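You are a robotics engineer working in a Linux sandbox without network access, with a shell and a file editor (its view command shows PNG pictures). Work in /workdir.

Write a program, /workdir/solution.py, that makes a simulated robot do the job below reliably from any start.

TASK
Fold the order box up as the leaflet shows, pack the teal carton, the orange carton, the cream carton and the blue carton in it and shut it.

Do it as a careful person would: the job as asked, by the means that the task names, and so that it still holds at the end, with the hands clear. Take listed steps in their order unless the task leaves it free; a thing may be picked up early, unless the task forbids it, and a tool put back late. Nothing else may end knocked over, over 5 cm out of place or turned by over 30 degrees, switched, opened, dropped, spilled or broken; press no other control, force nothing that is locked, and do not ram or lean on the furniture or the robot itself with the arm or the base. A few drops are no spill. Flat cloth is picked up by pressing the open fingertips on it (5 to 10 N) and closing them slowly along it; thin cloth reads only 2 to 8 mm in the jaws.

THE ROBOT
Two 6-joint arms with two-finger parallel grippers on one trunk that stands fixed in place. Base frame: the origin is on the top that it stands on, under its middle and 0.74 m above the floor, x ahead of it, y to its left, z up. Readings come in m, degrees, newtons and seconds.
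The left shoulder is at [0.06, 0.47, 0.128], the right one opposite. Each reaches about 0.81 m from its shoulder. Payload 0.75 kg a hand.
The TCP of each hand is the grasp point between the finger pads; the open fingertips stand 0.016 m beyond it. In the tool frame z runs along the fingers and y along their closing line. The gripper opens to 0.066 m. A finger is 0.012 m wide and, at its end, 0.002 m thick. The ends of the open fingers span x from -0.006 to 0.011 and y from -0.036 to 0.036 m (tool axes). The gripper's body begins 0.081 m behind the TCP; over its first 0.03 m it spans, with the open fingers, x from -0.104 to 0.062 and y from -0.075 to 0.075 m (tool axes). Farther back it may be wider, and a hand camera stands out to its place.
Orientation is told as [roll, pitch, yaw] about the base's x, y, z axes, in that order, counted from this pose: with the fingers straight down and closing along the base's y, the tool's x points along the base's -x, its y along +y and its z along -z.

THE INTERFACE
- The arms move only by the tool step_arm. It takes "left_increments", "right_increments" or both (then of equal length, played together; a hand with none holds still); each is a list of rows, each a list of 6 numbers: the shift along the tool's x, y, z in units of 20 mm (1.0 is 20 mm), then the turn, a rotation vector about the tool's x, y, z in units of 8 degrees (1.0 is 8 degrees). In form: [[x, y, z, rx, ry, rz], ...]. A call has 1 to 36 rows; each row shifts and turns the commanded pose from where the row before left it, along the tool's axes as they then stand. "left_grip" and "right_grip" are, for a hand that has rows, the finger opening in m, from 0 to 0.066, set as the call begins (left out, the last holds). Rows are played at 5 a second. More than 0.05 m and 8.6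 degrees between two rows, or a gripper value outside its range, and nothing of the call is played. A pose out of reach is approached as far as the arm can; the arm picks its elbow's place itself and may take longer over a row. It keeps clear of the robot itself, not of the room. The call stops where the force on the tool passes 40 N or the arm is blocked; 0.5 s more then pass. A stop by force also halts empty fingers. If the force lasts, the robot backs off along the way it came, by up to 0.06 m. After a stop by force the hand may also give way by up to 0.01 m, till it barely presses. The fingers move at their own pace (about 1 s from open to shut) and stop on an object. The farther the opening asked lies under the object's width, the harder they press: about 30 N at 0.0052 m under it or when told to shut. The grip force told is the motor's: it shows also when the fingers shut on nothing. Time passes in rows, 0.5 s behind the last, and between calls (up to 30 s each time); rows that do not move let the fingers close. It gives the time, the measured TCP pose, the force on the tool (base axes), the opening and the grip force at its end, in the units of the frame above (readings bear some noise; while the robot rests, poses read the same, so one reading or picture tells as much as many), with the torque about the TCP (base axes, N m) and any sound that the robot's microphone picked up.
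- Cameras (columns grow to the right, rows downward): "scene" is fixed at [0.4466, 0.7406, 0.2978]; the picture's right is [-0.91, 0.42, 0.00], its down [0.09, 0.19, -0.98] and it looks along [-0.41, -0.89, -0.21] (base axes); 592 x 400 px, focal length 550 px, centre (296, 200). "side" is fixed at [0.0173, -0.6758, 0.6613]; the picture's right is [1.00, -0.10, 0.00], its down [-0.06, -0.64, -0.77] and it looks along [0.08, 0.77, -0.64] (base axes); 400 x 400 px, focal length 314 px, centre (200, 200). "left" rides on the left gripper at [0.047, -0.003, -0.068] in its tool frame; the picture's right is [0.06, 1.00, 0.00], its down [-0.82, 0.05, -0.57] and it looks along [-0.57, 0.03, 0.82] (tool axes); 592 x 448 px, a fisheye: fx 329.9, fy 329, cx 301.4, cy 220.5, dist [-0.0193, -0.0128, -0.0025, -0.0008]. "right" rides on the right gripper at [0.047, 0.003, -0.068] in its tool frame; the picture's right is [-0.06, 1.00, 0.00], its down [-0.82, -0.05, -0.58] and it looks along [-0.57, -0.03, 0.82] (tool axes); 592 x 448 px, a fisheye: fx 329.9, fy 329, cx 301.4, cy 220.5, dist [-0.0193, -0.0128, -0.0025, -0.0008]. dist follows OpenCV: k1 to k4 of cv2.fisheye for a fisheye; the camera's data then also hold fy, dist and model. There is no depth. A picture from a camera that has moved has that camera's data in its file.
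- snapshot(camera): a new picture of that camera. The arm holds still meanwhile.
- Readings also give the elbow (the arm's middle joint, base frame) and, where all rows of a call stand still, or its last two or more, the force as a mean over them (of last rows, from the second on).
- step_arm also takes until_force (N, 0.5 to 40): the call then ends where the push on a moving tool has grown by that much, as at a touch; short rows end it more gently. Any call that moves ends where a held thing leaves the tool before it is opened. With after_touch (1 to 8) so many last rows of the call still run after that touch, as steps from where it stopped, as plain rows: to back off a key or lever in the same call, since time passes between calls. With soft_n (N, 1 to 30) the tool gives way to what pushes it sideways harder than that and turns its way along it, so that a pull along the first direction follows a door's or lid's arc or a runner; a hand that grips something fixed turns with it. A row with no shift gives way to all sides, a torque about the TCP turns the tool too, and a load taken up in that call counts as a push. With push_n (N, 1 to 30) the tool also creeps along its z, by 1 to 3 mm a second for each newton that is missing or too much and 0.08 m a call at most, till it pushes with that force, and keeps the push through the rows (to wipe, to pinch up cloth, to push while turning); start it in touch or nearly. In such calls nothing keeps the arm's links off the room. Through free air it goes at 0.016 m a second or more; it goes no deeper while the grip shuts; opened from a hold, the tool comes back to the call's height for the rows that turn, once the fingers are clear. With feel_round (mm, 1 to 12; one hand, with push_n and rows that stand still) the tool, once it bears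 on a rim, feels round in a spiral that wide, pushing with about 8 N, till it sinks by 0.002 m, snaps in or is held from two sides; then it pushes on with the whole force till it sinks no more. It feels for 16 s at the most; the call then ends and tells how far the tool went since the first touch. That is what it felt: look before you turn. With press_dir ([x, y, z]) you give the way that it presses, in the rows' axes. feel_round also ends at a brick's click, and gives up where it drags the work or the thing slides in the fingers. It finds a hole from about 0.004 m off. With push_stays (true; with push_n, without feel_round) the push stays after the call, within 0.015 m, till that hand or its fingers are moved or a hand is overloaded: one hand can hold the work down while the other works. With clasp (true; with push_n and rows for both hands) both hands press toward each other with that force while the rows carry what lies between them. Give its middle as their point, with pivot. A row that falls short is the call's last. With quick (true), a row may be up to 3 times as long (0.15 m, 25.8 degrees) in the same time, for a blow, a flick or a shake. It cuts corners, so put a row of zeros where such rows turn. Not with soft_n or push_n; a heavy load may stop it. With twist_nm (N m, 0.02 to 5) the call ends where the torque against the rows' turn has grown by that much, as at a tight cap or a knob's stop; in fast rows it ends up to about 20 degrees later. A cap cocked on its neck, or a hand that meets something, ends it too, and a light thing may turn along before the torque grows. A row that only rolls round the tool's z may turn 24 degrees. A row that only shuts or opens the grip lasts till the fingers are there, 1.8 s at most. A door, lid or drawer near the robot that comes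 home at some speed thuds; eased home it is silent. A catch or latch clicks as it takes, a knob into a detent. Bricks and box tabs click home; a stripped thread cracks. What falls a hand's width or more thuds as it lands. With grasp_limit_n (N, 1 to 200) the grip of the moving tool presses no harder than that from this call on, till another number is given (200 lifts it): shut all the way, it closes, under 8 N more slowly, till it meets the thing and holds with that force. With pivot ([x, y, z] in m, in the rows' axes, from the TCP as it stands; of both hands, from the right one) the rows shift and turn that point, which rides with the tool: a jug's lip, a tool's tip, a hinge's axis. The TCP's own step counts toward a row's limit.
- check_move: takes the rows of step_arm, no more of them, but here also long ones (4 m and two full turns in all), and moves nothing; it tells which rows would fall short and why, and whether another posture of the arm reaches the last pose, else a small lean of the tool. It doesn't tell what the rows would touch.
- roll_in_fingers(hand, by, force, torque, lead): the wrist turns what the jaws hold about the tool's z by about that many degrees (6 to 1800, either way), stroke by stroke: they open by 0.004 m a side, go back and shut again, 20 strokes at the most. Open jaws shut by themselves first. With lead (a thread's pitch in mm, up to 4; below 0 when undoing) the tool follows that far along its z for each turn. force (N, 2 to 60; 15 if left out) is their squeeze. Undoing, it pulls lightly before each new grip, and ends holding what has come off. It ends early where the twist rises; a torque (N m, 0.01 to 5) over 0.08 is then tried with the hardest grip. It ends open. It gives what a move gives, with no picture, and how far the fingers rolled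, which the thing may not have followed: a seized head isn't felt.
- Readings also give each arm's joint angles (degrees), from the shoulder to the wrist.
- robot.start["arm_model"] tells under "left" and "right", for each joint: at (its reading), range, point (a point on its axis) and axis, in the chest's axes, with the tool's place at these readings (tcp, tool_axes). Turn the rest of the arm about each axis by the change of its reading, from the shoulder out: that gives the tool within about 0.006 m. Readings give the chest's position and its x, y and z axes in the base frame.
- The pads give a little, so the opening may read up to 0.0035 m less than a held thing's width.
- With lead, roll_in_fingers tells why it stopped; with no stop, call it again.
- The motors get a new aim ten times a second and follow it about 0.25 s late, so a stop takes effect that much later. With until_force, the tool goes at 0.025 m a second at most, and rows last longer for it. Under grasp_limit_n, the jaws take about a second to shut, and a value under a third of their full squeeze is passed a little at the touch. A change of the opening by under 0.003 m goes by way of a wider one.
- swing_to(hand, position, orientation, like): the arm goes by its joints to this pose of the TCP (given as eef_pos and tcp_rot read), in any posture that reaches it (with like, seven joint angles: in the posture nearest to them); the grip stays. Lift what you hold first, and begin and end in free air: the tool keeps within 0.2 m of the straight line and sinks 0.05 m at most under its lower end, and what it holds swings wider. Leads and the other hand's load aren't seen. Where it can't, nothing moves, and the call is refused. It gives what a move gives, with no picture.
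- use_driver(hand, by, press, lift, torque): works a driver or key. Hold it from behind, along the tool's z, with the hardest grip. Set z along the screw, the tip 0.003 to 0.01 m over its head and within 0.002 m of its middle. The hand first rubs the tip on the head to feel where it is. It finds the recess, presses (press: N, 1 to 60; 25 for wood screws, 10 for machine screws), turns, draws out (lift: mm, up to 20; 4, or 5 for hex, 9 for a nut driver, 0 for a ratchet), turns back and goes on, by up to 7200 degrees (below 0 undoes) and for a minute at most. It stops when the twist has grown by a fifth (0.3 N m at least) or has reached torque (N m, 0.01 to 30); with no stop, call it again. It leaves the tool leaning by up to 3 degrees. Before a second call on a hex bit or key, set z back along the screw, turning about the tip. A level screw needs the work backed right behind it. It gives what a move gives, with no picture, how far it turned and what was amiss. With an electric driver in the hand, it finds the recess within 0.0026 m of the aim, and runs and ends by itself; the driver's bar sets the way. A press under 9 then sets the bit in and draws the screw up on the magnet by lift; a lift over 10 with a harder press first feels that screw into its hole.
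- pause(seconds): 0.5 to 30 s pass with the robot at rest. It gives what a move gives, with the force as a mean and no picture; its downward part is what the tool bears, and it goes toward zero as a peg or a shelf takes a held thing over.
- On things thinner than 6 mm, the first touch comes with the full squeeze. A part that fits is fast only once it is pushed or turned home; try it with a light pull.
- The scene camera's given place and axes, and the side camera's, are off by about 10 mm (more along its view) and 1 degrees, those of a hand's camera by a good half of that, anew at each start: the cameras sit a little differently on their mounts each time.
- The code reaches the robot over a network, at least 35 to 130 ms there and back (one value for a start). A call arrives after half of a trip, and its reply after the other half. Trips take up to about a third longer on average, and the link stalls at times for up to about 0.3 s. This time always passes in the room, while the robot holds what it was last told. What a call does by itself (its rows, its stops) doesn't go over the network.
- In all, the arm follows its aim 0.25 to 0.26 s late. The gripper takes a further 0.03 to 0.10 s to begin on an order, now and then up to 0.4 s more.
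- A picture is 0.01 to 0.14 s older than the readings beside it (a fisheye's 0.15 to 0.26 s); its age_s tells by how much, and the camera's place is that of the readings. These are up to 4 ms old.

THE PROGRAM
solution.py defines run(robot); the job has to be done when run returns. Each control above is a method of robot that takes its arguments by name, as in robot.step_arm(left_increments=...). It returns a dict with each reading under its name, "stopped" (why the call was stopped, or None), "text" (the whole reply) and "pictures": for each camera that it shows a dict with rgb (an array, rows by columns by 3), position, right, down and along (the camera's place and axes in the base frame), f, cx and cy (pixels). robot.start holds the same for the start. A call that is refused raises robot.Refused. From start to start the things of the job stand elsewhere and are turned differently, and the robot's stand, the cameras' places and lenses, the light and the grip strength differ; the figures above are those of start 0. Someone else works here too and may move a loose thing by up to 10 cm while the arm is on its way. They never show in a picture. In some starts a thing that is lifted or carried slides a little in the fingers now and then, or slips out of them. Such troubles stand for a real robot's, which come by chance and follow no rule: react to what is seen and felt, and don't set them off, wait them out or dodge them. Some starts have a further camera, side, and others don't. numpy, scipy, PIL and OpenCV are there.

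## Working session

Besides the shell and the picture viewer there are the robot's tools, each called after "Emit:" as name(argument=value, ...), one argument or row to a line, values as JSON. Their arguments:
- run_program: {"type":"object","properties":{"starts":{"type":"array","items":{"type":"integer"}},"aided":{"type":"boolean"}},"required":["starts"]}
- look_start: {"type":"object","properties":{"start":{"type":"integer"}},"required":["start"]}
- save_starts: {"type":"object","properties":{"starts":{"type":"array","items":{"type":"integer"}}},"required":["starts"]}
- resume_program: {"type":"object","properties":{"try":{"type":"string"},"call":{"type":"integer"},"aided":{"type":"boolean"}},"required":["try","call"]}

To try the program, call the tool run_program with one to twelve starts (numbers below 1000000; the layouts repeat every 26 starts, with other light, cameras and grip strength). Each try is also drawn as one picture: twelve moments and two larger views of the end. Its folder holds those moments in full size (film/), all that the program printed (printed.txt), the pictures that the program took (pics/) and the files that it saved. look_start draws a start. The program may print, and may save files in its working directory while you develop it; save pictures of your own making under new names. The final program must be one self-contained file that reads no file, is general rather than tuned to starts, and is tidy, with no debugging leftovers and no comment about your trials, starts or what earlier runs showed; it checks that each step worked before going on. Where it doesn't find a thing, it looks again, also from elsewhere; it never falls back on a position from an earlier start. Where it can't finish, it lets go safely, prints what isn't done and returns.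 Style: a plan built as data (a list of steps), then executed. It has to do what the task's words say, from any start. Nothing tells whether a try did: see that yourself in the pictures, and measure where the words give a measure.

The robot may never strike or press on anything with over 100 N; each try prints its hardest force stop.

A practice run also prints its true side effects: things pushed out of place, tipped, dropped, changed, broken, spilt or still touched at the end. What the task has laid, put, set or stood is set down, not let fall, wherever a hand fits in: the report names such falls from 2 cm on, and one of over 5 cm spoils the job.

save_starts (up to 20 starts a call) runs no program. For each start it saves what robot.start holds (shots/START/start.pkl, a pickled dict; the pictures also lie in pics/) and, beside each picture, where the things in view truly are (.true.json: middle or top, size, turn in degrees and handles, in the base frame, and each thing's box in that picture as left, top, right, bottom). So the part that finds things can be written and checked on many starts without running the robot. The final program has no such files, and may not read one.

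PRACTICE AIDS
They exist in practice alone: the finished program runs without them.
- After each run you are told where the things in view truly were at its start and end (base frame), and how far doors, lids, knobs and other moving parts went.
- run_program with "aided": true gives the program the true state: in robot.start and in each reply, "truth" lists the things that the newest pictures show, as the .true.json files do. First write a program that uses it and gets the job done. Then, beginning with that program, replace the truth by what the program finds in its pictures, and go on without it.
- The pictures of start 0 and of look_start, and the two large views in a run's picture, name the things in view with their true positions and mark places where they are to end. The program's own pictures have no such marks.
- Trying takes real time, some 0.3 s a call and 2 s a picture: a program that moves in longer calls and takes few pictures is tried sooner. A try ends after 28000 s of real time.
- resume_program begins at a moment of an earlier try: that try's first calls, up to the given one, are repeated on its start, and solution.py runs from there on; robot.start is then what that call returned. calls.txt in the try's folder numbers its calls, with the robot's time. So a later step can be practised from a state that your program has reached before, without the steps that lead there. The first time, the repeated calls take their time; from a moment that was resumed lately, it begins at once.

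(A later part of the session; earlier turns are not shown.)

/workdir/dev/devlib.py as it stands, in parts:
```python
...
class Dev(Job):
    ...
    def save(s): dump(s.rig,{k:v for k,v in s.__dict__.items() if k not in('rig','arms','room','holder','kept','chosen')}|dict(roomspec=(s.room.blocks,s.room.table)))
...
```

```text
truly, at the end (base frame, m): order box middle [0.206, -0.045, 0.002], turned -157.0 degrees; teal carton middle [0.231, -0.008, 0.013], turned -67.0 degrees; order box inside top [0.206, -0.047, 0.003], turned -157.0 degrees; orange carton middle [0.164, -0.038, 0.012], turned -67.0 degrees; cream carton middle [0.187, -0.096, 0.012], turned 112.0 degrees; blue carton middle [0.255, -0.065, 0.013], turned 113.0 degrees; picking tray middle [0.132, 0.196, 0.006], turned 68.0 degrees; order box right back ear middle [0.168, -0.135, 0.025], turned to 89.4 degrees (shut 90.0, open 0.0); order box back wall middle [0.234, -0.112, 0.026], turned to 87.3 degrees (shut 90.0, open 0.0); order box left back ear middle [0.296, -0.081, 0.026], turned to 89.4 degrees (shut 90.0, open 0.0); order box lid middle [0.208, -0.052, 0.05], turned to 92.4 degrees (shut 90.0, open 0.0); order box right lid wing middle [0.122, -0.085, 0.032], turned to 87.9 degrees (shut 90.0, open 0.0); order box right side middle [0.117, -0.082, 0.026], turned to 90.3 degrees (shut 90.0, open 0.0); order box left front ear middle [0.241, 0.044, 0.026], turned to 89.6 degrees (shut 90.0, open 0.0); order box left lid wing middle [0.292, -0.013, 0.032], turned to 89.8 degrees (shut 90.0, open 0.0); order box wall top middle [0.179, 0.018, 0.049], turned to 91.7 degrees (shut 90.0, open 0.0)
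truly, parts that move: order box left front ear turns from 90 (shut) to 0 (open) degrees: -0 at the start, -58.4 to 155.3 on the way, 89.6 at the end; order box left side turns from 90 (shut) to 0 (open) degrees: 0 at the start, 0 to 154.5 on the way, 89.9 at the end; order box right front ear turns from 90 (shut) to 0 (open) degrees: -0 at the start, -70.6 to 158.3 on the way, 89.6 at the end; order box inner wall turns from 90 (shut) to 0 (open) degrees: 0 at the start, -0.2 to 134.4 on the way, 87.5 at the end; order box left back ear turns from 90 (shut) to 0 (open) degrees: 0 at the start, -58.4 to 155.2 on the way, 89.4 at the end; order box front wall turns from 90 (shut) to 0 (open) degrees: -0 at the start, -0.2 to 90.7 on the way, 89.4 at the end; order box wall top turns from 90 (shut) to 0 (open) degrees: -0 at the start, -0 to 93.8 on the way, 91.7 at the end; order box right side turns from 90 (shut) to 0 (open) degrees: 0 at the start, 0 to 158.3 on the way, 90.3 at the end
pack the orange carton: a move was cut short: stopped in row 3 (left hand): the held thing left the tool; the commanded pose is now the measured one
pack the cream carton: the left arm did not arrive: stopped (left hand): the held thing left the tool; the commanded pose is now the measured one

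start 307: the program ran to its end; ended at 1074 s after 637 calls; force stops 0; side effects: none; picture: runs/066_start307/film.png
truly, at the start (base frame, m): order box middle [0.156, -0.092, 0.002], turned 92.0 degrees; teal carton middle [0.188, 0.174, 0.014], turned 91.0 degrees; order box inside top [0.155, -0.092, 0.003], turned 92.0 degrees; orange carton middle [0.191, 0.254, 0.013], turned 85.0 degrees; cream carton middle [0.095, 0.177, 0.013], turned 85.0 degrees; blue carton middle [0.098, 0.257, 0.014], turned 91.0 degrees; order box left front ear middle [0.257, -0.209, 0.002], turned to -0.0 degrees (shut 90.0, open 0.0); order box left side middle [0.16, -0.212, 0.002], turned to 0.0 degrees (shut 90.0, open 0.0); picking tray middle [0.142, 0.216, 0.006], turned 88.0 degrees; order box inner wall middle [0.306, -0.087, 0.002], turned to -0.0 degrees (shut 90.0, open 0.0); order box wall top middle [0.279, -0.088, 0.002], turned to -0.0 degrees (shut 90.0, open 0.0)
truly, at the end (base frame, m): order box middle [0.178, 0.042, 0.002], turned -175.0 degrees; teal carton middle [0.214, 0.067, 0.013], turned 96.0 degrees; order box inside top [0.178, 0.04, 0.003], turned -175.0 degrees; orange carton middle [0.139, 0.061, 0.012], turned -85.0 degrees; cream carton middle [0.146, -0.002, 0.012], turned 95.0 degrees; blue carton middle [0.218, 0.007, 0.013], turned 95.0 degrees; picking tray middle [0.142, 0.216, 0.006], turned 88.0 degrees; order box left front ear middle [0.239, 0.116, 0.026], turned to 89.6 degrees (shut 90.0, open 0.0); order box wall top middle [0.171, 0.11, 0.05], turned to 86.2 degrees (shut 90.0, open 0.0); order box front wall middle [0.171, 0.113, 0.026], turned to 89.4 degrees (shut 90.0, open 0.0); order box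 inner wall middle [0.172, 0.106, 0.026], turned to 93.0 degrees (shut 90.0, open 0.0); order box lid flap middle [0.172, 0.102, 0.027], turned to 86.0 degrees (shut 90.0, open 0.0); order box right front ear middle [0.104, 0.104, 0.026], turned to 89.6 degrees (shut 90.0, open 0.0); order box left side middle [0.274, 0.051, 0.026], turned to 89.5 degrees (shut 90.0, open 0.0); order box left lid wing middle [0.27, 0.046, 0.03], turned to 89.7 degrees (shut 90.0, open 0.0); order box lid middle [0.179, 0.035, 0.048], turned to 93.6 degrees (shut 90.0, open 0.0)
truly, parts that move: order box left front ear turns from 90 (shut) to 0 (open) degrees: -0 at the start, -58.2 to 155.4 on the way, 89.6 at the end; order box left side turns from 90 (shut) to 0 (open) degrees: 0 at the start, 0 to 154.5 on the way, 89.5 at the end; order box inner wall turns from 90 (shut) to 0 (open) degrees: -0 at the start, -0 to 134.5 on the way, 93 at the end; order box wall top turns from 90 (shut) to 0 (open) degrees: -0 at the start, -0 to 88.2 on the way, 86.2 at the end; order box left back ear turns from 90 (shut) to 0 (open) degrees: 0 at the start, -58.1 to 154 on the way, 89.4 at the end; order box front wall turns from 90 (shut) to 0 (open) degrees: -0 at the start, -0.1 to 90.6 on the way, 89.4 at the end; order box back wall turns from 90 (shut) to 0 (open) degrees: -0 at the start, -1.1 to 90.5 on the way, 87.4 at the end; order box right front ear turns from 90 (shut) to 0 (open) degrees: -0 at the start, -63 to 154.7 on the way, 89.6 at the end
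roll the inner wall into its slots: the right arm finds no free way
pack the teal carton: the fingers have come down on something at the teal carton

start 308: the program ran to its end; ended at 904 s after 536 calls; force stops 0; side effects: none; picture: runs/066_start308/film.png
truly, at the start (base frame, m): order box middle [0.185, 0.025, 0.002], turned -119.0 degrees; teal carton middle [0.068, -0.209, 0.014], turned -83.0 degrees; order box inside top [0.187, 0.024, 0.003], turned -119.0 degrees; orange carton middle [0.074, -0.289, 0.013], turned -89.0 degrees; cream carton middle [0.161, -0.202, 0.013], turned -89.0 degrees; blue carton middle [0.167, -0.282, 0.014], turned -83.0 degrees; order box back wall middle [0.269, -0.022, 0.002], turned to -0.0 degrees (shut 90.0, open 0.0); order box lid middle [0.348, -0.066, 0.002], turned to 0.0 degrees (shut 90.0, open 0.0); order box left back ear middle [0.327, 0.084, 0.002], turned to 0.0 degrees (shut 90.0, open 0.0); order box left lid wing middle [0.404, 0.029, 0.002], turned to 0.0 degrees (shut 90.0, open 0.0); order box right back ear middle [0.21, -0.127, 0.002], turned to 0.0 degrees (shut 90.0, open 0.0); order box left side middle [0.244, 0.13, 0.002], turned to 0.0 degrees (shut 90.0, open 0.0); order box right lid wing middle [0.297, -0.164, 0.002], turned to 0.0 degrees (shut 90.0, open 0.0); order box lid flap middle [0.423, -0.108, 0.002], turned to 0.0 degrees (shut 90.0, open 0.0); order box right side middle [0.127, -0.081, 0.002], turned to 0.0 degrees (shut 90.0, open 0.0); order box front wall middle [0.102, 0.071, 0.002], turned to -0.0 degrees (shut 90.0, open 0.0)
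truly, at the end (base frame, m): order box middle [0.338, -0.082, 0.002], turned 60.0 degrees; teal carton middle [0.341, -0.127, 0.013], turned -30.0 degrees; order box inside top [0.337, -0.081, 0.003], turned 60.0 degrees; orange carton middle [0.374, -0.062, 0.012], turned -30.0 degrees; cream carton middle [0.322, -0.029, 0.012], turned -30.0 degrees; blue carton middle [0.286, -0.095, 0.013], turned -30.0 degrees; order box left side middle [0.289, -0.165, 0.026], turned to 89.3 degrees (shut 90.0, open 0.0); order box left lid wing middle [0.288, -0.158, 0.031], turned to 91.5 degrees (shut 90.0, open 0.0); picking tray middle [0.119, -0.245, 0.006], turned -86.0 degrees; order box left front ear middle [0.363, -0.174, 0.026], turned to 89.6 degrees (shut 90.0, open 0.0); order box left back ear middle [0.244, -0.107, 0.026], turned to 89.4 degrees (shut 90.0, open 0.0); order box wall top middle [0.397, -0.116, 0.05], turned to 85.7 degrees (shut 90.0, open 0.0); order box lid flap middle [0.39, -0.112, 0.028], turned to 86.3 degrees (shut 90.0, open 0.0); order box front wall middle [0.4, -0.118, 0.026], turned to 89.4 degrees (shut 90.0, open 0.0); order box inner wall middle [0.394, -0.114, 0.026], turned to 93.4 degrees (shut 90.0, open 0.0); order box lid middle [0.332, -0.078, 0.049], turned to 93.3 degrees (shut 90.0, open 0.0)
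truly, parts that move: order box back wall turns from 90 (shut) to 0 (open) degrees: -0 at the start, -5.5 to 90.5 on the way, 87.4 at the end; order box lid turns from 90 (shut) to 0 (open) degrees: 0 at the start, -1 to 93.3 on the way, 93.3 at the end; order box left back ear turns from 90 (shut) to 0 (open) degrees: 0 at the start, -68.8 to 154.8 on the way, 89.4 at the end; order box left lid wing turns from 90 (shut) to 0 (open) degrees: 0 at the start, 0 to 156.8 on the way, 91.5 at the end; order box right back ear turns from 90 (shut) to 0 (open) degrees: 0 at the start, -60.9 to 153.6 on the way, 89.4 at the end; order box left side turns from 90 (shut) to 0 (open) degrees: 0 at the start, 0 to 157.8 on the way, 89.3 at the end; order box right lid wing turns from 90 (shut) to 0 (open) degrees: 0 at the start, 0 to 155.5 on the way, 90.8 at the end; order box lid flap turns from 90 (shut) to 0 (open) degrees: 0 at the start, 0 to 109.5 on the way, 86.3 at the end

start 309: the program ran to its end; ended at 954 s after 548 calls; force stops 0; side effects: none; picture: runs/066_start309/film.png
truly, at the start (base frame, m): order box middle [0.147, -0.063, 0.002], turned 94.0 degrees; teal carton middle [0.179, 0.157, 0.014], turned 94.0 degrees; order box inside top [0.145, -0.063, 0.003], turned 94.0 degrees; orange carton middle [0.178, 0.237, 0.013], turned 88.0 degrees; cream carton middle [0.086, 0.156, 0.013], turned 88.0 degrees; blue carton middle [0.085, 0.236, 0.014], turned 94.0 degrees; order box inner wall middle [0.297, -0.053, 0.002], turned to -0.0 degrees (shut 90.0, open 0.0); order box wall top middle [0.27, -0.055, 0.002], turned to -0.0 degrees (shut 90.0, open 0.0); order box right front ear middle [0.236, 0.064, 0.002],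 turned to -0.0 degrees (shut 90.0, open 0.0); order box front wall middle [0.242, -0.057, 0.002], turned to -0.0 degrees (shut 90.0, open 0.0); order box right side middle [0.139, 0.058, 0.002], turned to 0.0 degrees (shut 90.0, open 0.0); order box left front ear middle [0.252, -0.177, 0.002], turned to -0.0 degrees (shut 90.0, open 0.0); order box left side middle [0.155, -0.183, 0.002], turned to 0.0 degrees (shut 90.0, open 0.0); picking tray middle [0.131, 0.197, 0.006], turned 91.0 degrees; order box right back ear middle [0.044, 0.051, 0.002], turned to 0.0 degrees (shut 90.0, open 0.0); order box back wall middle [0.051, -0.069, 0.002], turned to -0.0 degrees (shut 90.0, open 0.0)
truly, at the end (base frame, m): order box middle [0.219, -0.037, 0.002], turned -171.0 degrees; teal carton middle [0.252, -0.006, 0.013], turned 99.0 degrees; order box inside top [0.219, -0.039, 0.003], turned -171.0 degrees; orange carton middle [0.18, -0.02, 0.012], turned -81.0 degrees; cream carton middle [0.189, -0.083, 0.012], turned 99.0 degrees; blue carton middle [0.262, -0.069, 0.013], turned 100.0 degrees; picking tray middle [0.131, 0.197, 0.006], turned 91.0 degrees; order box back wall middle [0.231, -0.109, 0.026], turned to 87.5 degrees (shut 90.0, open 0.0); order box right back ear middle [0.162, -0.116, 0.025], turned to 89.5 degrees (shut 90.0, open 0.0); order box left back ear middle [0.299, -0.093, 0.025], turned to 89.4 degrees (shut 90.0, open 0.0); order box lid middle [0.22, -0.044, 0.047], turned to 94.4 degrees (shut 90.0, open 0.0); order box left front ear middle [0.274, 0.042, 0.026], turned to 89.6 degrees (shut 90.0, open 0.0); order box wall top middle [0.208, 0.031, 0.05], turned to 86.7 degrees (shut 90.0, open 0.0); order box right lid wing middle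 [0.13, -0.056, 0.029], turned to 95.0 degrees (shut 90.0, open 0.0); order box left lid wing middle [0.311, -0.026, 0.029], turned to 89.1 degrees (shut 90.0, open 0.0); order box front wall middle [0.207, 0.034, 0.026], turned to 89.4 degrees (shut 90.0, open 0.0)
truly, parts that move: order box inner wall turns from 90 (shut) to 0 (open) degrees: -0 at the start, -0 to 134.5 on the way, 92.4 at the end; order box wall top turns from 90 (shut) to 0 (open) degrees: -0 at the start, -0 to 88.7 on the way, 86.7 at the end; order box right front ear turns from 90 (shut) to 0 (open) degrees: -0 at the start, -61.9 to 154.2 on the way, 89.6 at the end; order box front wall turns from 90 (shut) to 0 (open) degrees: -0 at the start, -0.1 to 90.7 on the way, 89.4 at the end; order box right side turns from 90 (shut) to 0 (open) degrees: 0 at the start, 0 to 155.6 on the way, 90.7 at the end; order box left front ear turns from 90 (shut) to 0 (open) degrees: -0 at the start, -60 to 154.2 on the way, 89.6 at the end; order box left side turns from 90 (shut) to 0 (open) degrees: 0 at the start, 0 to 155 on the way, 90 at the end; order box right back ear turns from 90 (shut) to 0 (open) degrees: 0 at the start, -61.9 to 153.2 on the way, 89.5 at the end

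start 310: the program ran to its end; ended at 940 s after 530 calls; force stops 0; side effects: none; picture: runs/066_start310/film.png
truly, at the start (base frame, m): order box middle [0.165, 0.116, 0.002], turned -100.0 degrees; teal carton middle [0.073, -0.147, 0.014], turned -93.0 degrees; order box inside top [0.167, 0.116, 0.003], turned -100.0 degrees; orange carton middle [0.064, -0.226, 0.013], turned -99.0 degrees; cream carton middle [0.165, -0.157, 0.013], turned -99.0 degrees; blue carton middle [0.156, -0.237, 0.014], turned -93.0 degrees; order box left back ear middle [0.28, 0.218, 0.002], turned to 0.0 degrees (shut 90.0, open 0.0); order box left lid wing middle [0.37, 0.191, 0.002], turned to 0.0 degrees (shut 90.0, open 0.0); order box left side middle [0.186, 0.235, 0.002], turned to 0.0 degrees (shut 90.0, open 0.0); order box left front ear middle [0.09, 0.252, 0.002], turned to -0.0 degrees (shut 90.0, open 0.0); order box lid middle [0.348, 0.084, 0.002], turned to 0.0 degrees (shut 90.0, open 0.0); order box back wall middle [0.259, 0.099, 0.002], turned to -0.0 degrees (shut 90.0, open 0.0)
truly, at the end (base frame, m): order box middle [0.325, -0.068, 0.002], turned 10.0 degrees; teal carton middle [0.293, -0.099, 0.013], turned -79.0 degrees; order box inside top [0.325, -0.066, 0.003], turned 10.0 degrees; orange carton middle [0.365, -0.085, 0.012], turned -79.0 degrees; cream carton middle [0.355, -0.023, 0.012], turned 100.0 degrees; blue carton middle [0.283, -0.037, 0.013], turned 100.0 degrees; order box left front ear middle [0.271, -0.147, 0.026], turned to 89.6 degrees (shut 90.0, open 0.0); order box wall top middle [0.337, -0.135, 0.05], turned to 87.6 degrees (shut 90.0, open 0.0); order box front wall middle [0.338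, -0.139, 0.026], turned to 89.4 degrees (shut 90.0, open 0.0); order box inner wall middle [0.337, -0.132, 0.026], turned to 91.5 degrees (shut 90.0, open 0.0); order box lid flap middle [0.336, -0.127, 0.027], turned to 85.8 degrees (shut 90.0, open 0.0); picking tray middle [0.116, -0.192, 0.006], turned -96.0 degrees; order box right front ear middle [0.404, -0.123, 0.026], turned to 89.6 degrees (shut 90.0, open 0.0); order box left side middle [0.23, -0.085, 0.026], turned to 90.0 degrees (shut 90.0, open 0.0); order box left lid wing middle [0.236, -0.079, 0.03], turned to 95.5 degrees (shut 90.0, open 0.0); order box lid middle [0.324, -0.061, 0.048], turned to 93.9 degrees (shut 90.0, open 0.0)
truly, parts that move: order box left back ear turns from 90 (shut) to 0 (open) degrees: 0 at the start, -49.8 to 156 on the way, 89.4 at the end; order box left lid wing turns from 90 (shut) to 0 (open) degrees: 0 at the start, 0 to 163.3 on the way, 95.5 at the end; order box left side turns from 90 (shut) to 0 (open) degrees: 0 at the start, 0 to 152.1 on the way, 90 at the end; order box left front ear turns from 90 (shut) to 0 (open) degrees: -0 at the start, -49.9 to 158.2 on the way, 89.6 at the end; order box lid turns from 90 (shut) to 0 (open) degrees: 0 at the start, -0.9 to 93.9 on the way, 93.9 at the end; order box back wall turns from 90 (shut) to 0 (open) degrees: -0 at the start, -0.8 to 90.5 on the way, 87.5 at the end; order box front wall turns from 90 (shut) to 0 (open) degrees: -0 at the start, -0.2 to 90.6 on the way, 89.4 at the end; order box wall top turns from 90 (shut) to 0 (open) degrees: -0 at the start, -0 to 89.9 on the way, 87.6 at the end

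start 311: the program ran to its end; ended at 984 s after 615 calls; force stops 0; side effects: none; picture: runs/066_start311/film.png
truly, at the start (base frame, m): order box middle [0.182, -0.095, 0.002], turned 103.0 degrees; teal carton middle [0.178, 0.147, 0.014], turned 84.0 degrees; order box inside top [0.181, -0.095, 0.003], turned 103.0 degrees; orange carton middle [0.19, 0.226, 0.013], turned 78.0 degrees; cream carton middle [0.086, 0.161, 0.013], turned 78.0 degrees; blue carton middle [0.098, 0.24, 0.014], turned 84.0 degrees; order box right front ear middle [0.25, 0.045, 0.002], turned to -0.0 degrees (shut 90.0, open 0.0); order box wall top middle [0.302, -0.067, 0.002], turned to -0.0 degrees (shut 90.0, open 0.0); order box inner wall middle [0.328, -0.061, 0.002], turned to -0.0 degrees (shut 90.0, open 0.0); order box front wall middle [0.276, -0.073, 0.002], turned to -0.0 degrees (shut 90.0, open 0.0); order box right side middle [0.155, 0.023, 0.002], turned to 0.0 degrees (shut 90.0, open 0.0); order box left front ear middle [0.304, -0.19, 0.002], turned to -0.0 degrees (shut 90.0, open 0.0); order box left side middle [0.21, -0.212, 0.002], turned to 0.0 degrees (shut 90.0, open 0.0); order box right back ear middle [0.062, 0.001, 0.002], turned to 0.0 degrees (shut 90.0, open 0.0); order box back wall middle [0.089, -0.117, 0.002], turned to -0.0 degrees (shut 90.0, open 0.0); picking tray middle [0.137, 0.194, 0.006], turned 81.0 degrees
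truly, at the end (base frame, m): order box middle [0.212, -0.046, 0.002], turned -158.0 degrees; teal carton middle [0.238, -0.009, 0.013], turned 111.0 degrees; order box inside top [0.213, -0.047, 0.003], turned -158.0 degrees; orange carton middle [0.17, -0.038, 0.012], turned -69.0 degrees; cream carton middle [0.193, -0.095, 0.012], turned 111.0 degrees; blue carton middle [0.261, -0.069, 0.013], turned 112.0 degrees; picking tray middle [0.137, 0.193, 0.006], turned 81.0 degrees; order box right back ear middle [0.173, -0.135, 0.026], turned to 89.5 degrees (shut 90.0, open 0.0); order box back wall middle [0.239, -0.113, 0.026], turned to 87.4 degrees (shut 90.0, open 0.0); order box left back ear middle [0.302, -0.083, 0.026], turned to 89.5 degrees (shut 90.0, open 0.0); order box lid middle [0.215, -0.052, 0.048], turned to 93.5 degrees (shut 90.0, open 0.0); order box right lid wing middle [0.129, -0.083, 0.03], turned to 94.0 degrees (shut 90.0, open 0.0); order box right side middle [0.122, -0.081, 0.026], turned to 89.4 degrees (shut 90.0, open 0.0); order box left front ear middle [0.249, 0.043, 0.026], turned to 89.6 degrees (shut 90.0, open 0.0); order box left lid wing middle [0.299, -0.015, 0.03], turned to 88.7 degrees (shut 90.0, open 0.0); order box wall top middle [0.187, 0.018, 0.05], turned to 87.3 degrees (shut 90.0, open 0.0)
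truly, parts that move: order box right front ear turns from 90 (shut) to 0 (open) degrees: -0 at the start, -65.7 to 152.8 on the way, 89.6 at the end; order box wall top turns from 90 (shut) to 0 (open) degrees: -0 at the start, -0 to 89.4 on the way, 87.3 at the end; order box inner wall turns from 90 (shut) to 0 (open) degrees: -0 at the start, -0 to 130.9 on the way, 91.9 at the end; order box front wall turns from 90 (shut) to 0 (open) degrees: -0 at the start, -0.1 to 90.6 on the way, 89.4 at the end; order box right side turns from 90 (shut) to 0 (open) degrees: 0 at the start, 0 to 156.8 on the way, 89.4 at the end; order box left front ear turns from 90 (shut) to 0 (open) degrees: -0 at the start, -49.2 to 154.5 on the way, 89.6 at the end; order box left side turns from 90 (shut) to 0 (open) degrees: 0 at the start, 0 to 151.9 on the way, 89.4 at the end; order box right back ear turns from 90 (shut) to 0 (open) degrees: 0 at the start, -65.6 to 154.5 on the way, 89.5 at the end
pack the teal carton: the fingers have come down on something at the teal carton
pack the cream carton: the left arm did not arrive: stopped (left hand): the held thing left the tool; the commanded pose is now the measured one
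pack the blue carton: a move was cut short: stopped in row 3 (left hand): the held thing left the tool; the commanded pose is now the measured one
```

```bash
cd /workdir
cmp solution.py dev/final_066.py && echo same; for n in 300 305 306 307 311; do echo "== $n"; cut -c1-200 runs/066_start$n/printed.txt; done; ls runs/066_start300/film; python3 -c "
from PIL import Image; print(Image.open('runs/066_start300/film.png').size)"
```

```text
same
== 300
turn the left front ear in: a move was cut short: stopped in row 1 (left hand): the force on the tool passed its limit at 40 N (the readings are from after the stop); the commanded pose is now the mea
== 305
fold the left wing up: a place is out of reach
== 306
pack the orange carton: a move was cut short: stopped in row 3 (left hand): the held thing left the tool; the commanded pose is now the measured one
pack the cream carton: the left arm did not arrive: stopped (left hand): the held thing left the tool; the commanded pose is now the measured one
== 307
roll the inner wall into its slots: the right arm finds no free way
pack the teal carton: the fingers have come down on something at the teal carton
== 311
pack the teal carton: the fingers have come down on something at the teal carton
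pack the cream carton: the left arm did not arrive: stopped (left hand): the held thing left the tool; the commanded pose is now the measured one
pack the blue carton: a move was cut short: stopped in row 3 (left hand): the held thing left the tool; the commanded pose is now the measured one
00_0s.png
01_22s.png
02_92s.png
03_119s.png
04_151s.png
05_222s.png
06_278s.png
07_382s.png
08_473s.png
09_589s.png
10_809s.png
11_895s.png
(1280, 1000)
```

View /workdir/runs/066_start311/film.png

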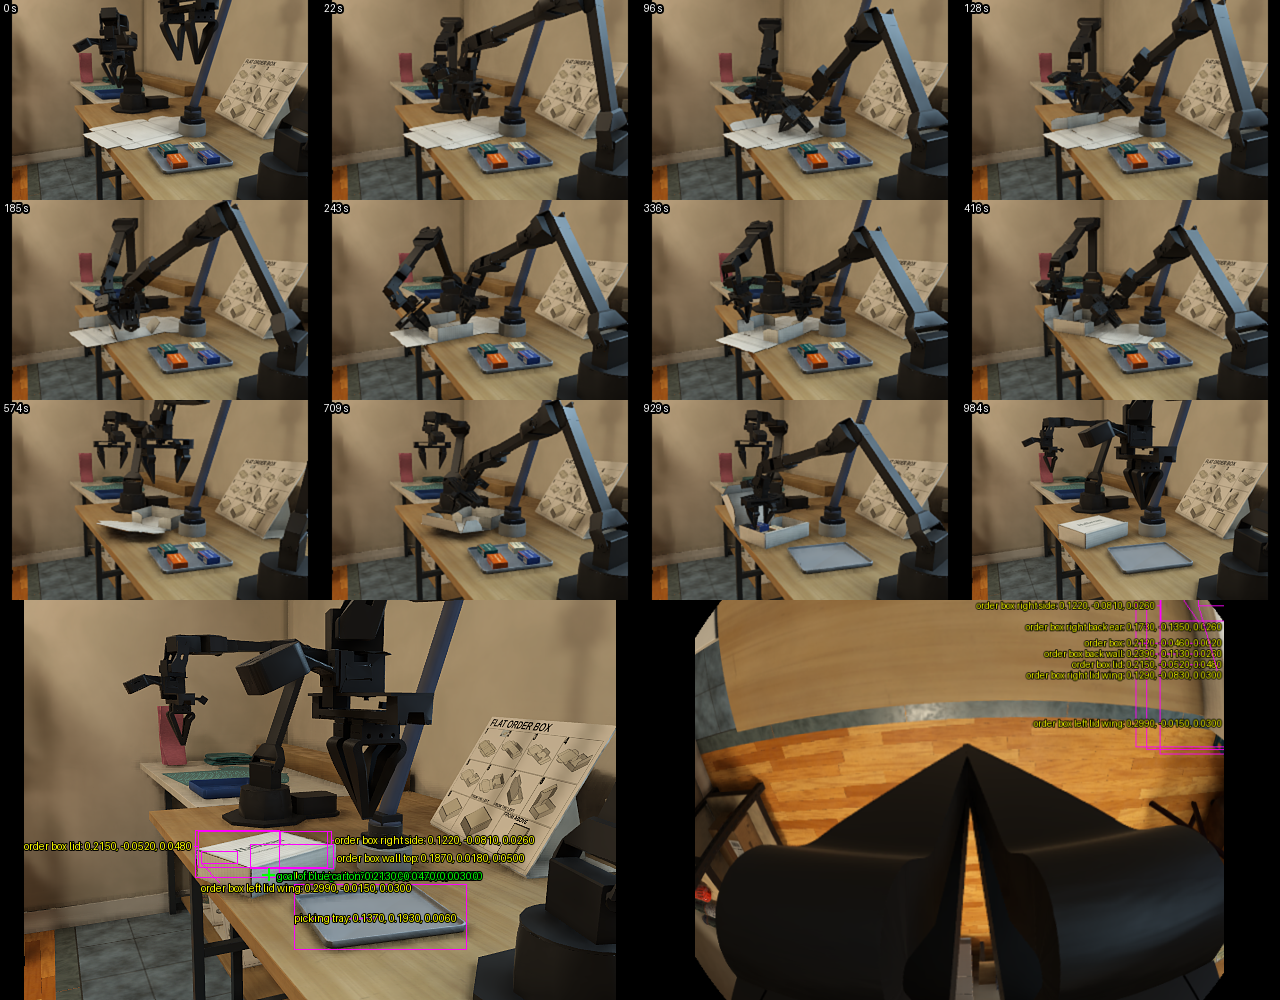

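```bash
cd /workdir; cat > tmp/ends.py <<'EOF'
import sys,glob
from PIL import Image,ImageDraw
dirs=sorted(glob.glob(f'/workdir/runs/{sys.argv[1]}_start*'))
W,H=444,300;M=Image.new('RGB',(W*4,H*((len(dirs)+3)//4)))
for i,d in enumerate(dirs):
    im=Image.open(sorted(glob.glob(d+'/film/*.png'))[-1]).convert('RGB').resize((W,H));ImageDraw.Draw(im).text((4,4),d.split('_')[-1],fill='yellow');M.paste(im,(i%4*W,i//4*H))
M.save(f'/workdir/tmp/ends_{sys.argv[1]}.png')
EOF
python3 tmp/ends.py 066; for n in 307 311; do echo == $n; ls runs/066_start$n/pics | grep png | tail -42 | tr '\n' ' '; echo; done; head -5 runs/066_start307/calls.txt
```

```text
== 307
456_right.png 461_left.png 466_right.png 483_left.png 484_right.png 491_left.png 496_right.png 512_left.png 513_right.png 519_left.png 526_right.png 543_left.png 544_right.png 548_left.png 554_right.png 560_left.png 561_right.png 566_left.png 567_right.png 570_left.png 574_left.png 582_left.png 583_right.png 586_left.png 589_left.png 595_left.png 600_left.png 604_left.png 607_left.png 614_left.png 619_left.png 623_left.png 626_left.png 632_left.png 637_left.png 641_left.png 644_left.png 651_left.png 656_left.png 660_left.png 678_left.png 679_right.png 
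== 311
463_right.png 470_left.png 471_right.png 474_right.png 481_right.png 485_left.png 491_right.png 498_left.png 499_right.png 503_left.png 506_left.png 514_left.png 515_right.png 518_left.png 521_left.png 528_left.png 533_left.png 537_left.png 540_left.png 546_left.png 551_left.png 556_left.png 560_left.png 571_left.png 572_right.png 576_left.png 579_left.png 585_left.png 591_left.png 595_left.png 598_left.png 608_left.png 609_right.png 614_left.png 615_right.png 618_left.png 621_left.png 627_left.png 633_left.png 637_left.png 656_left.png 657_right.png 
1 0.8 s swing_to
2 1.6 s swing_to
3 5.2 s step_arm
4 6.3 s pause
5 6.4 s snapshot
```

View /workdir/tmp/ends_066.png

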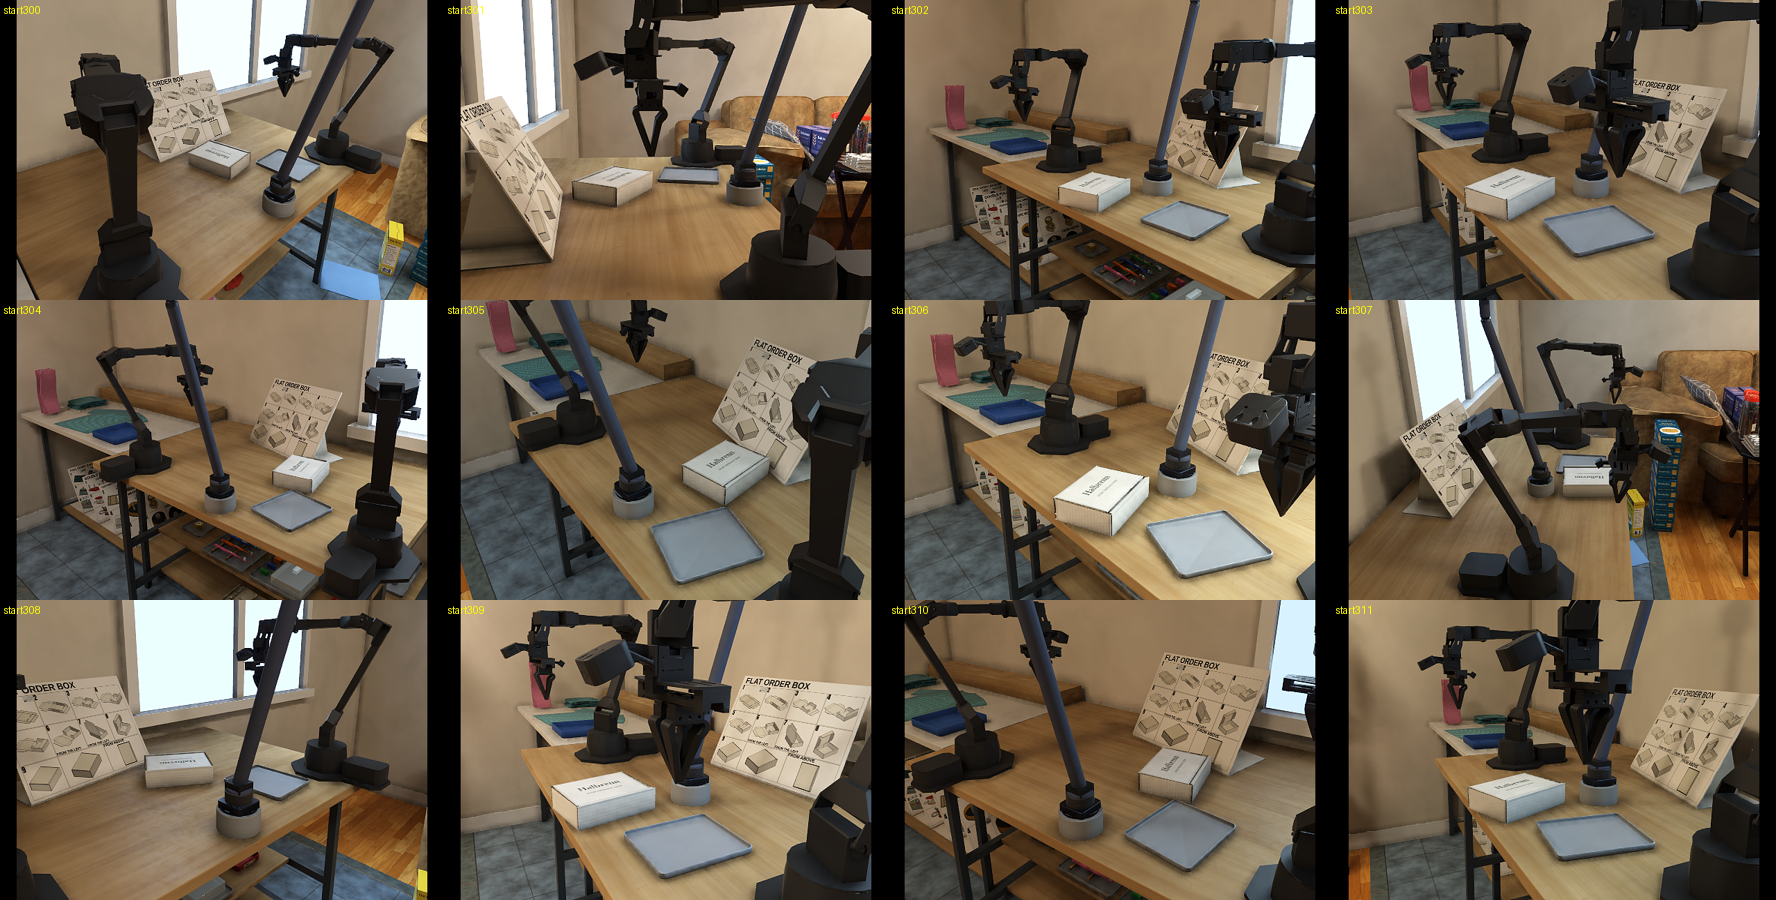

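```bash
cd /workdir; python3 - <<'EOF'
from PIL import Image,ImageDraw
L=[(307,570),(307,574),(307,589),(311,503),(311,506),(311,521)]
M=Image.new('RGB',(592*3,448*2))
for i,(n,k) in enumerate(L):
    im=Image.open(f'runs/066_start{n}/pics/{k}_left.png').convert('RGB');ImageDraw.Draw(im).text((4,4),f'{n} {k}',fill='yellow');M.paste(im,(i%3*592,i//3*448))
M.save('tmp/teal.png')
EOF
sed -n '/^def carton_task/,/^def raising/p' dev/p6_ways.py | head -60; grep -l "come down on something at" runs/06[0-4]*/printed.txt runs/059*/printed.txt
```

```text
def carton_task(angles, name, cartons):
    """A hand takes a carton from where it lies, between whatever is next to it, to its place in the box."""
    blocks = [*panel_blocks(Pose([0, 0, 0]), angles).values()]
    blocks += [block for other, pose in cartons.items() if other != name for block in SHAPES[other].blocks([pose])]
    reaches = []
    for grip, turned, along, spare in itertools.product(GRIPS, (0, 180), (0, 0.012, -0.012), (0.02, 0.01)):
        held, opening = Pose([along, 0, 0]) @ gripping(Pose([0, 0, 0], rot_z(turned)), *grip), CARTONS[name][1] + spare
        taking, setting = cartons[name] @ held, PLACES[name] @ Pose([0, 0, 0], rot_z(turned)) @ held
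        gap = min(gaps_to_block(taking @ hand_points(opening), *block).min() for block in blocks)
        if gap > 0.001:
            poses = [taking.shifted(UP * 0.07), taking.shifted(UP * 0.03), setting.shifted(UP * 0.07), setting]
            cost = grip[1] / 4000 + abs(along) / 2 + (0.02 - spare) / 2 + 3 * max(0.006 - gap, 0)
            reaches.append(Reach(poses, 0.034, cost, held=held, opening=opening))
    if not reaches:
        raise Trouble(f"the fingers do not fit round the {name} carton")
    return Task(angles, (reaches, [{}] * 4, EVERYTHING))


def touching(angles, name, v, R):
    """Hand pose with the shut fingertips against the outside of a panel, on the box's middle line."""
    panel = panel_poses(angles)[name]
    return Pose(panel @ [0, v, -np.abs(panel.R[:, 2] @ R[:, :2]) @ [0.0052, 0.002]], R)


def lid_push(back, lid, lean, spin, skew):
    """Hand pose with the tip of the rear finger on the outside of the lid."""
    frame = crease_frame("back")
    x, _, z = frame.inv() @ (panel_poses({"back": back, "lid": lid})["lid"] @ [0, 0.237, -0.002])
    return frame @ rear_finger(x, z, lean, spin, OPEN, skew=skew)


RAISING = [(4, 0), (45, 0), (90, 0), (90, 25)]  # angles of the back wall and the lid


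def raising_task(angles):
```

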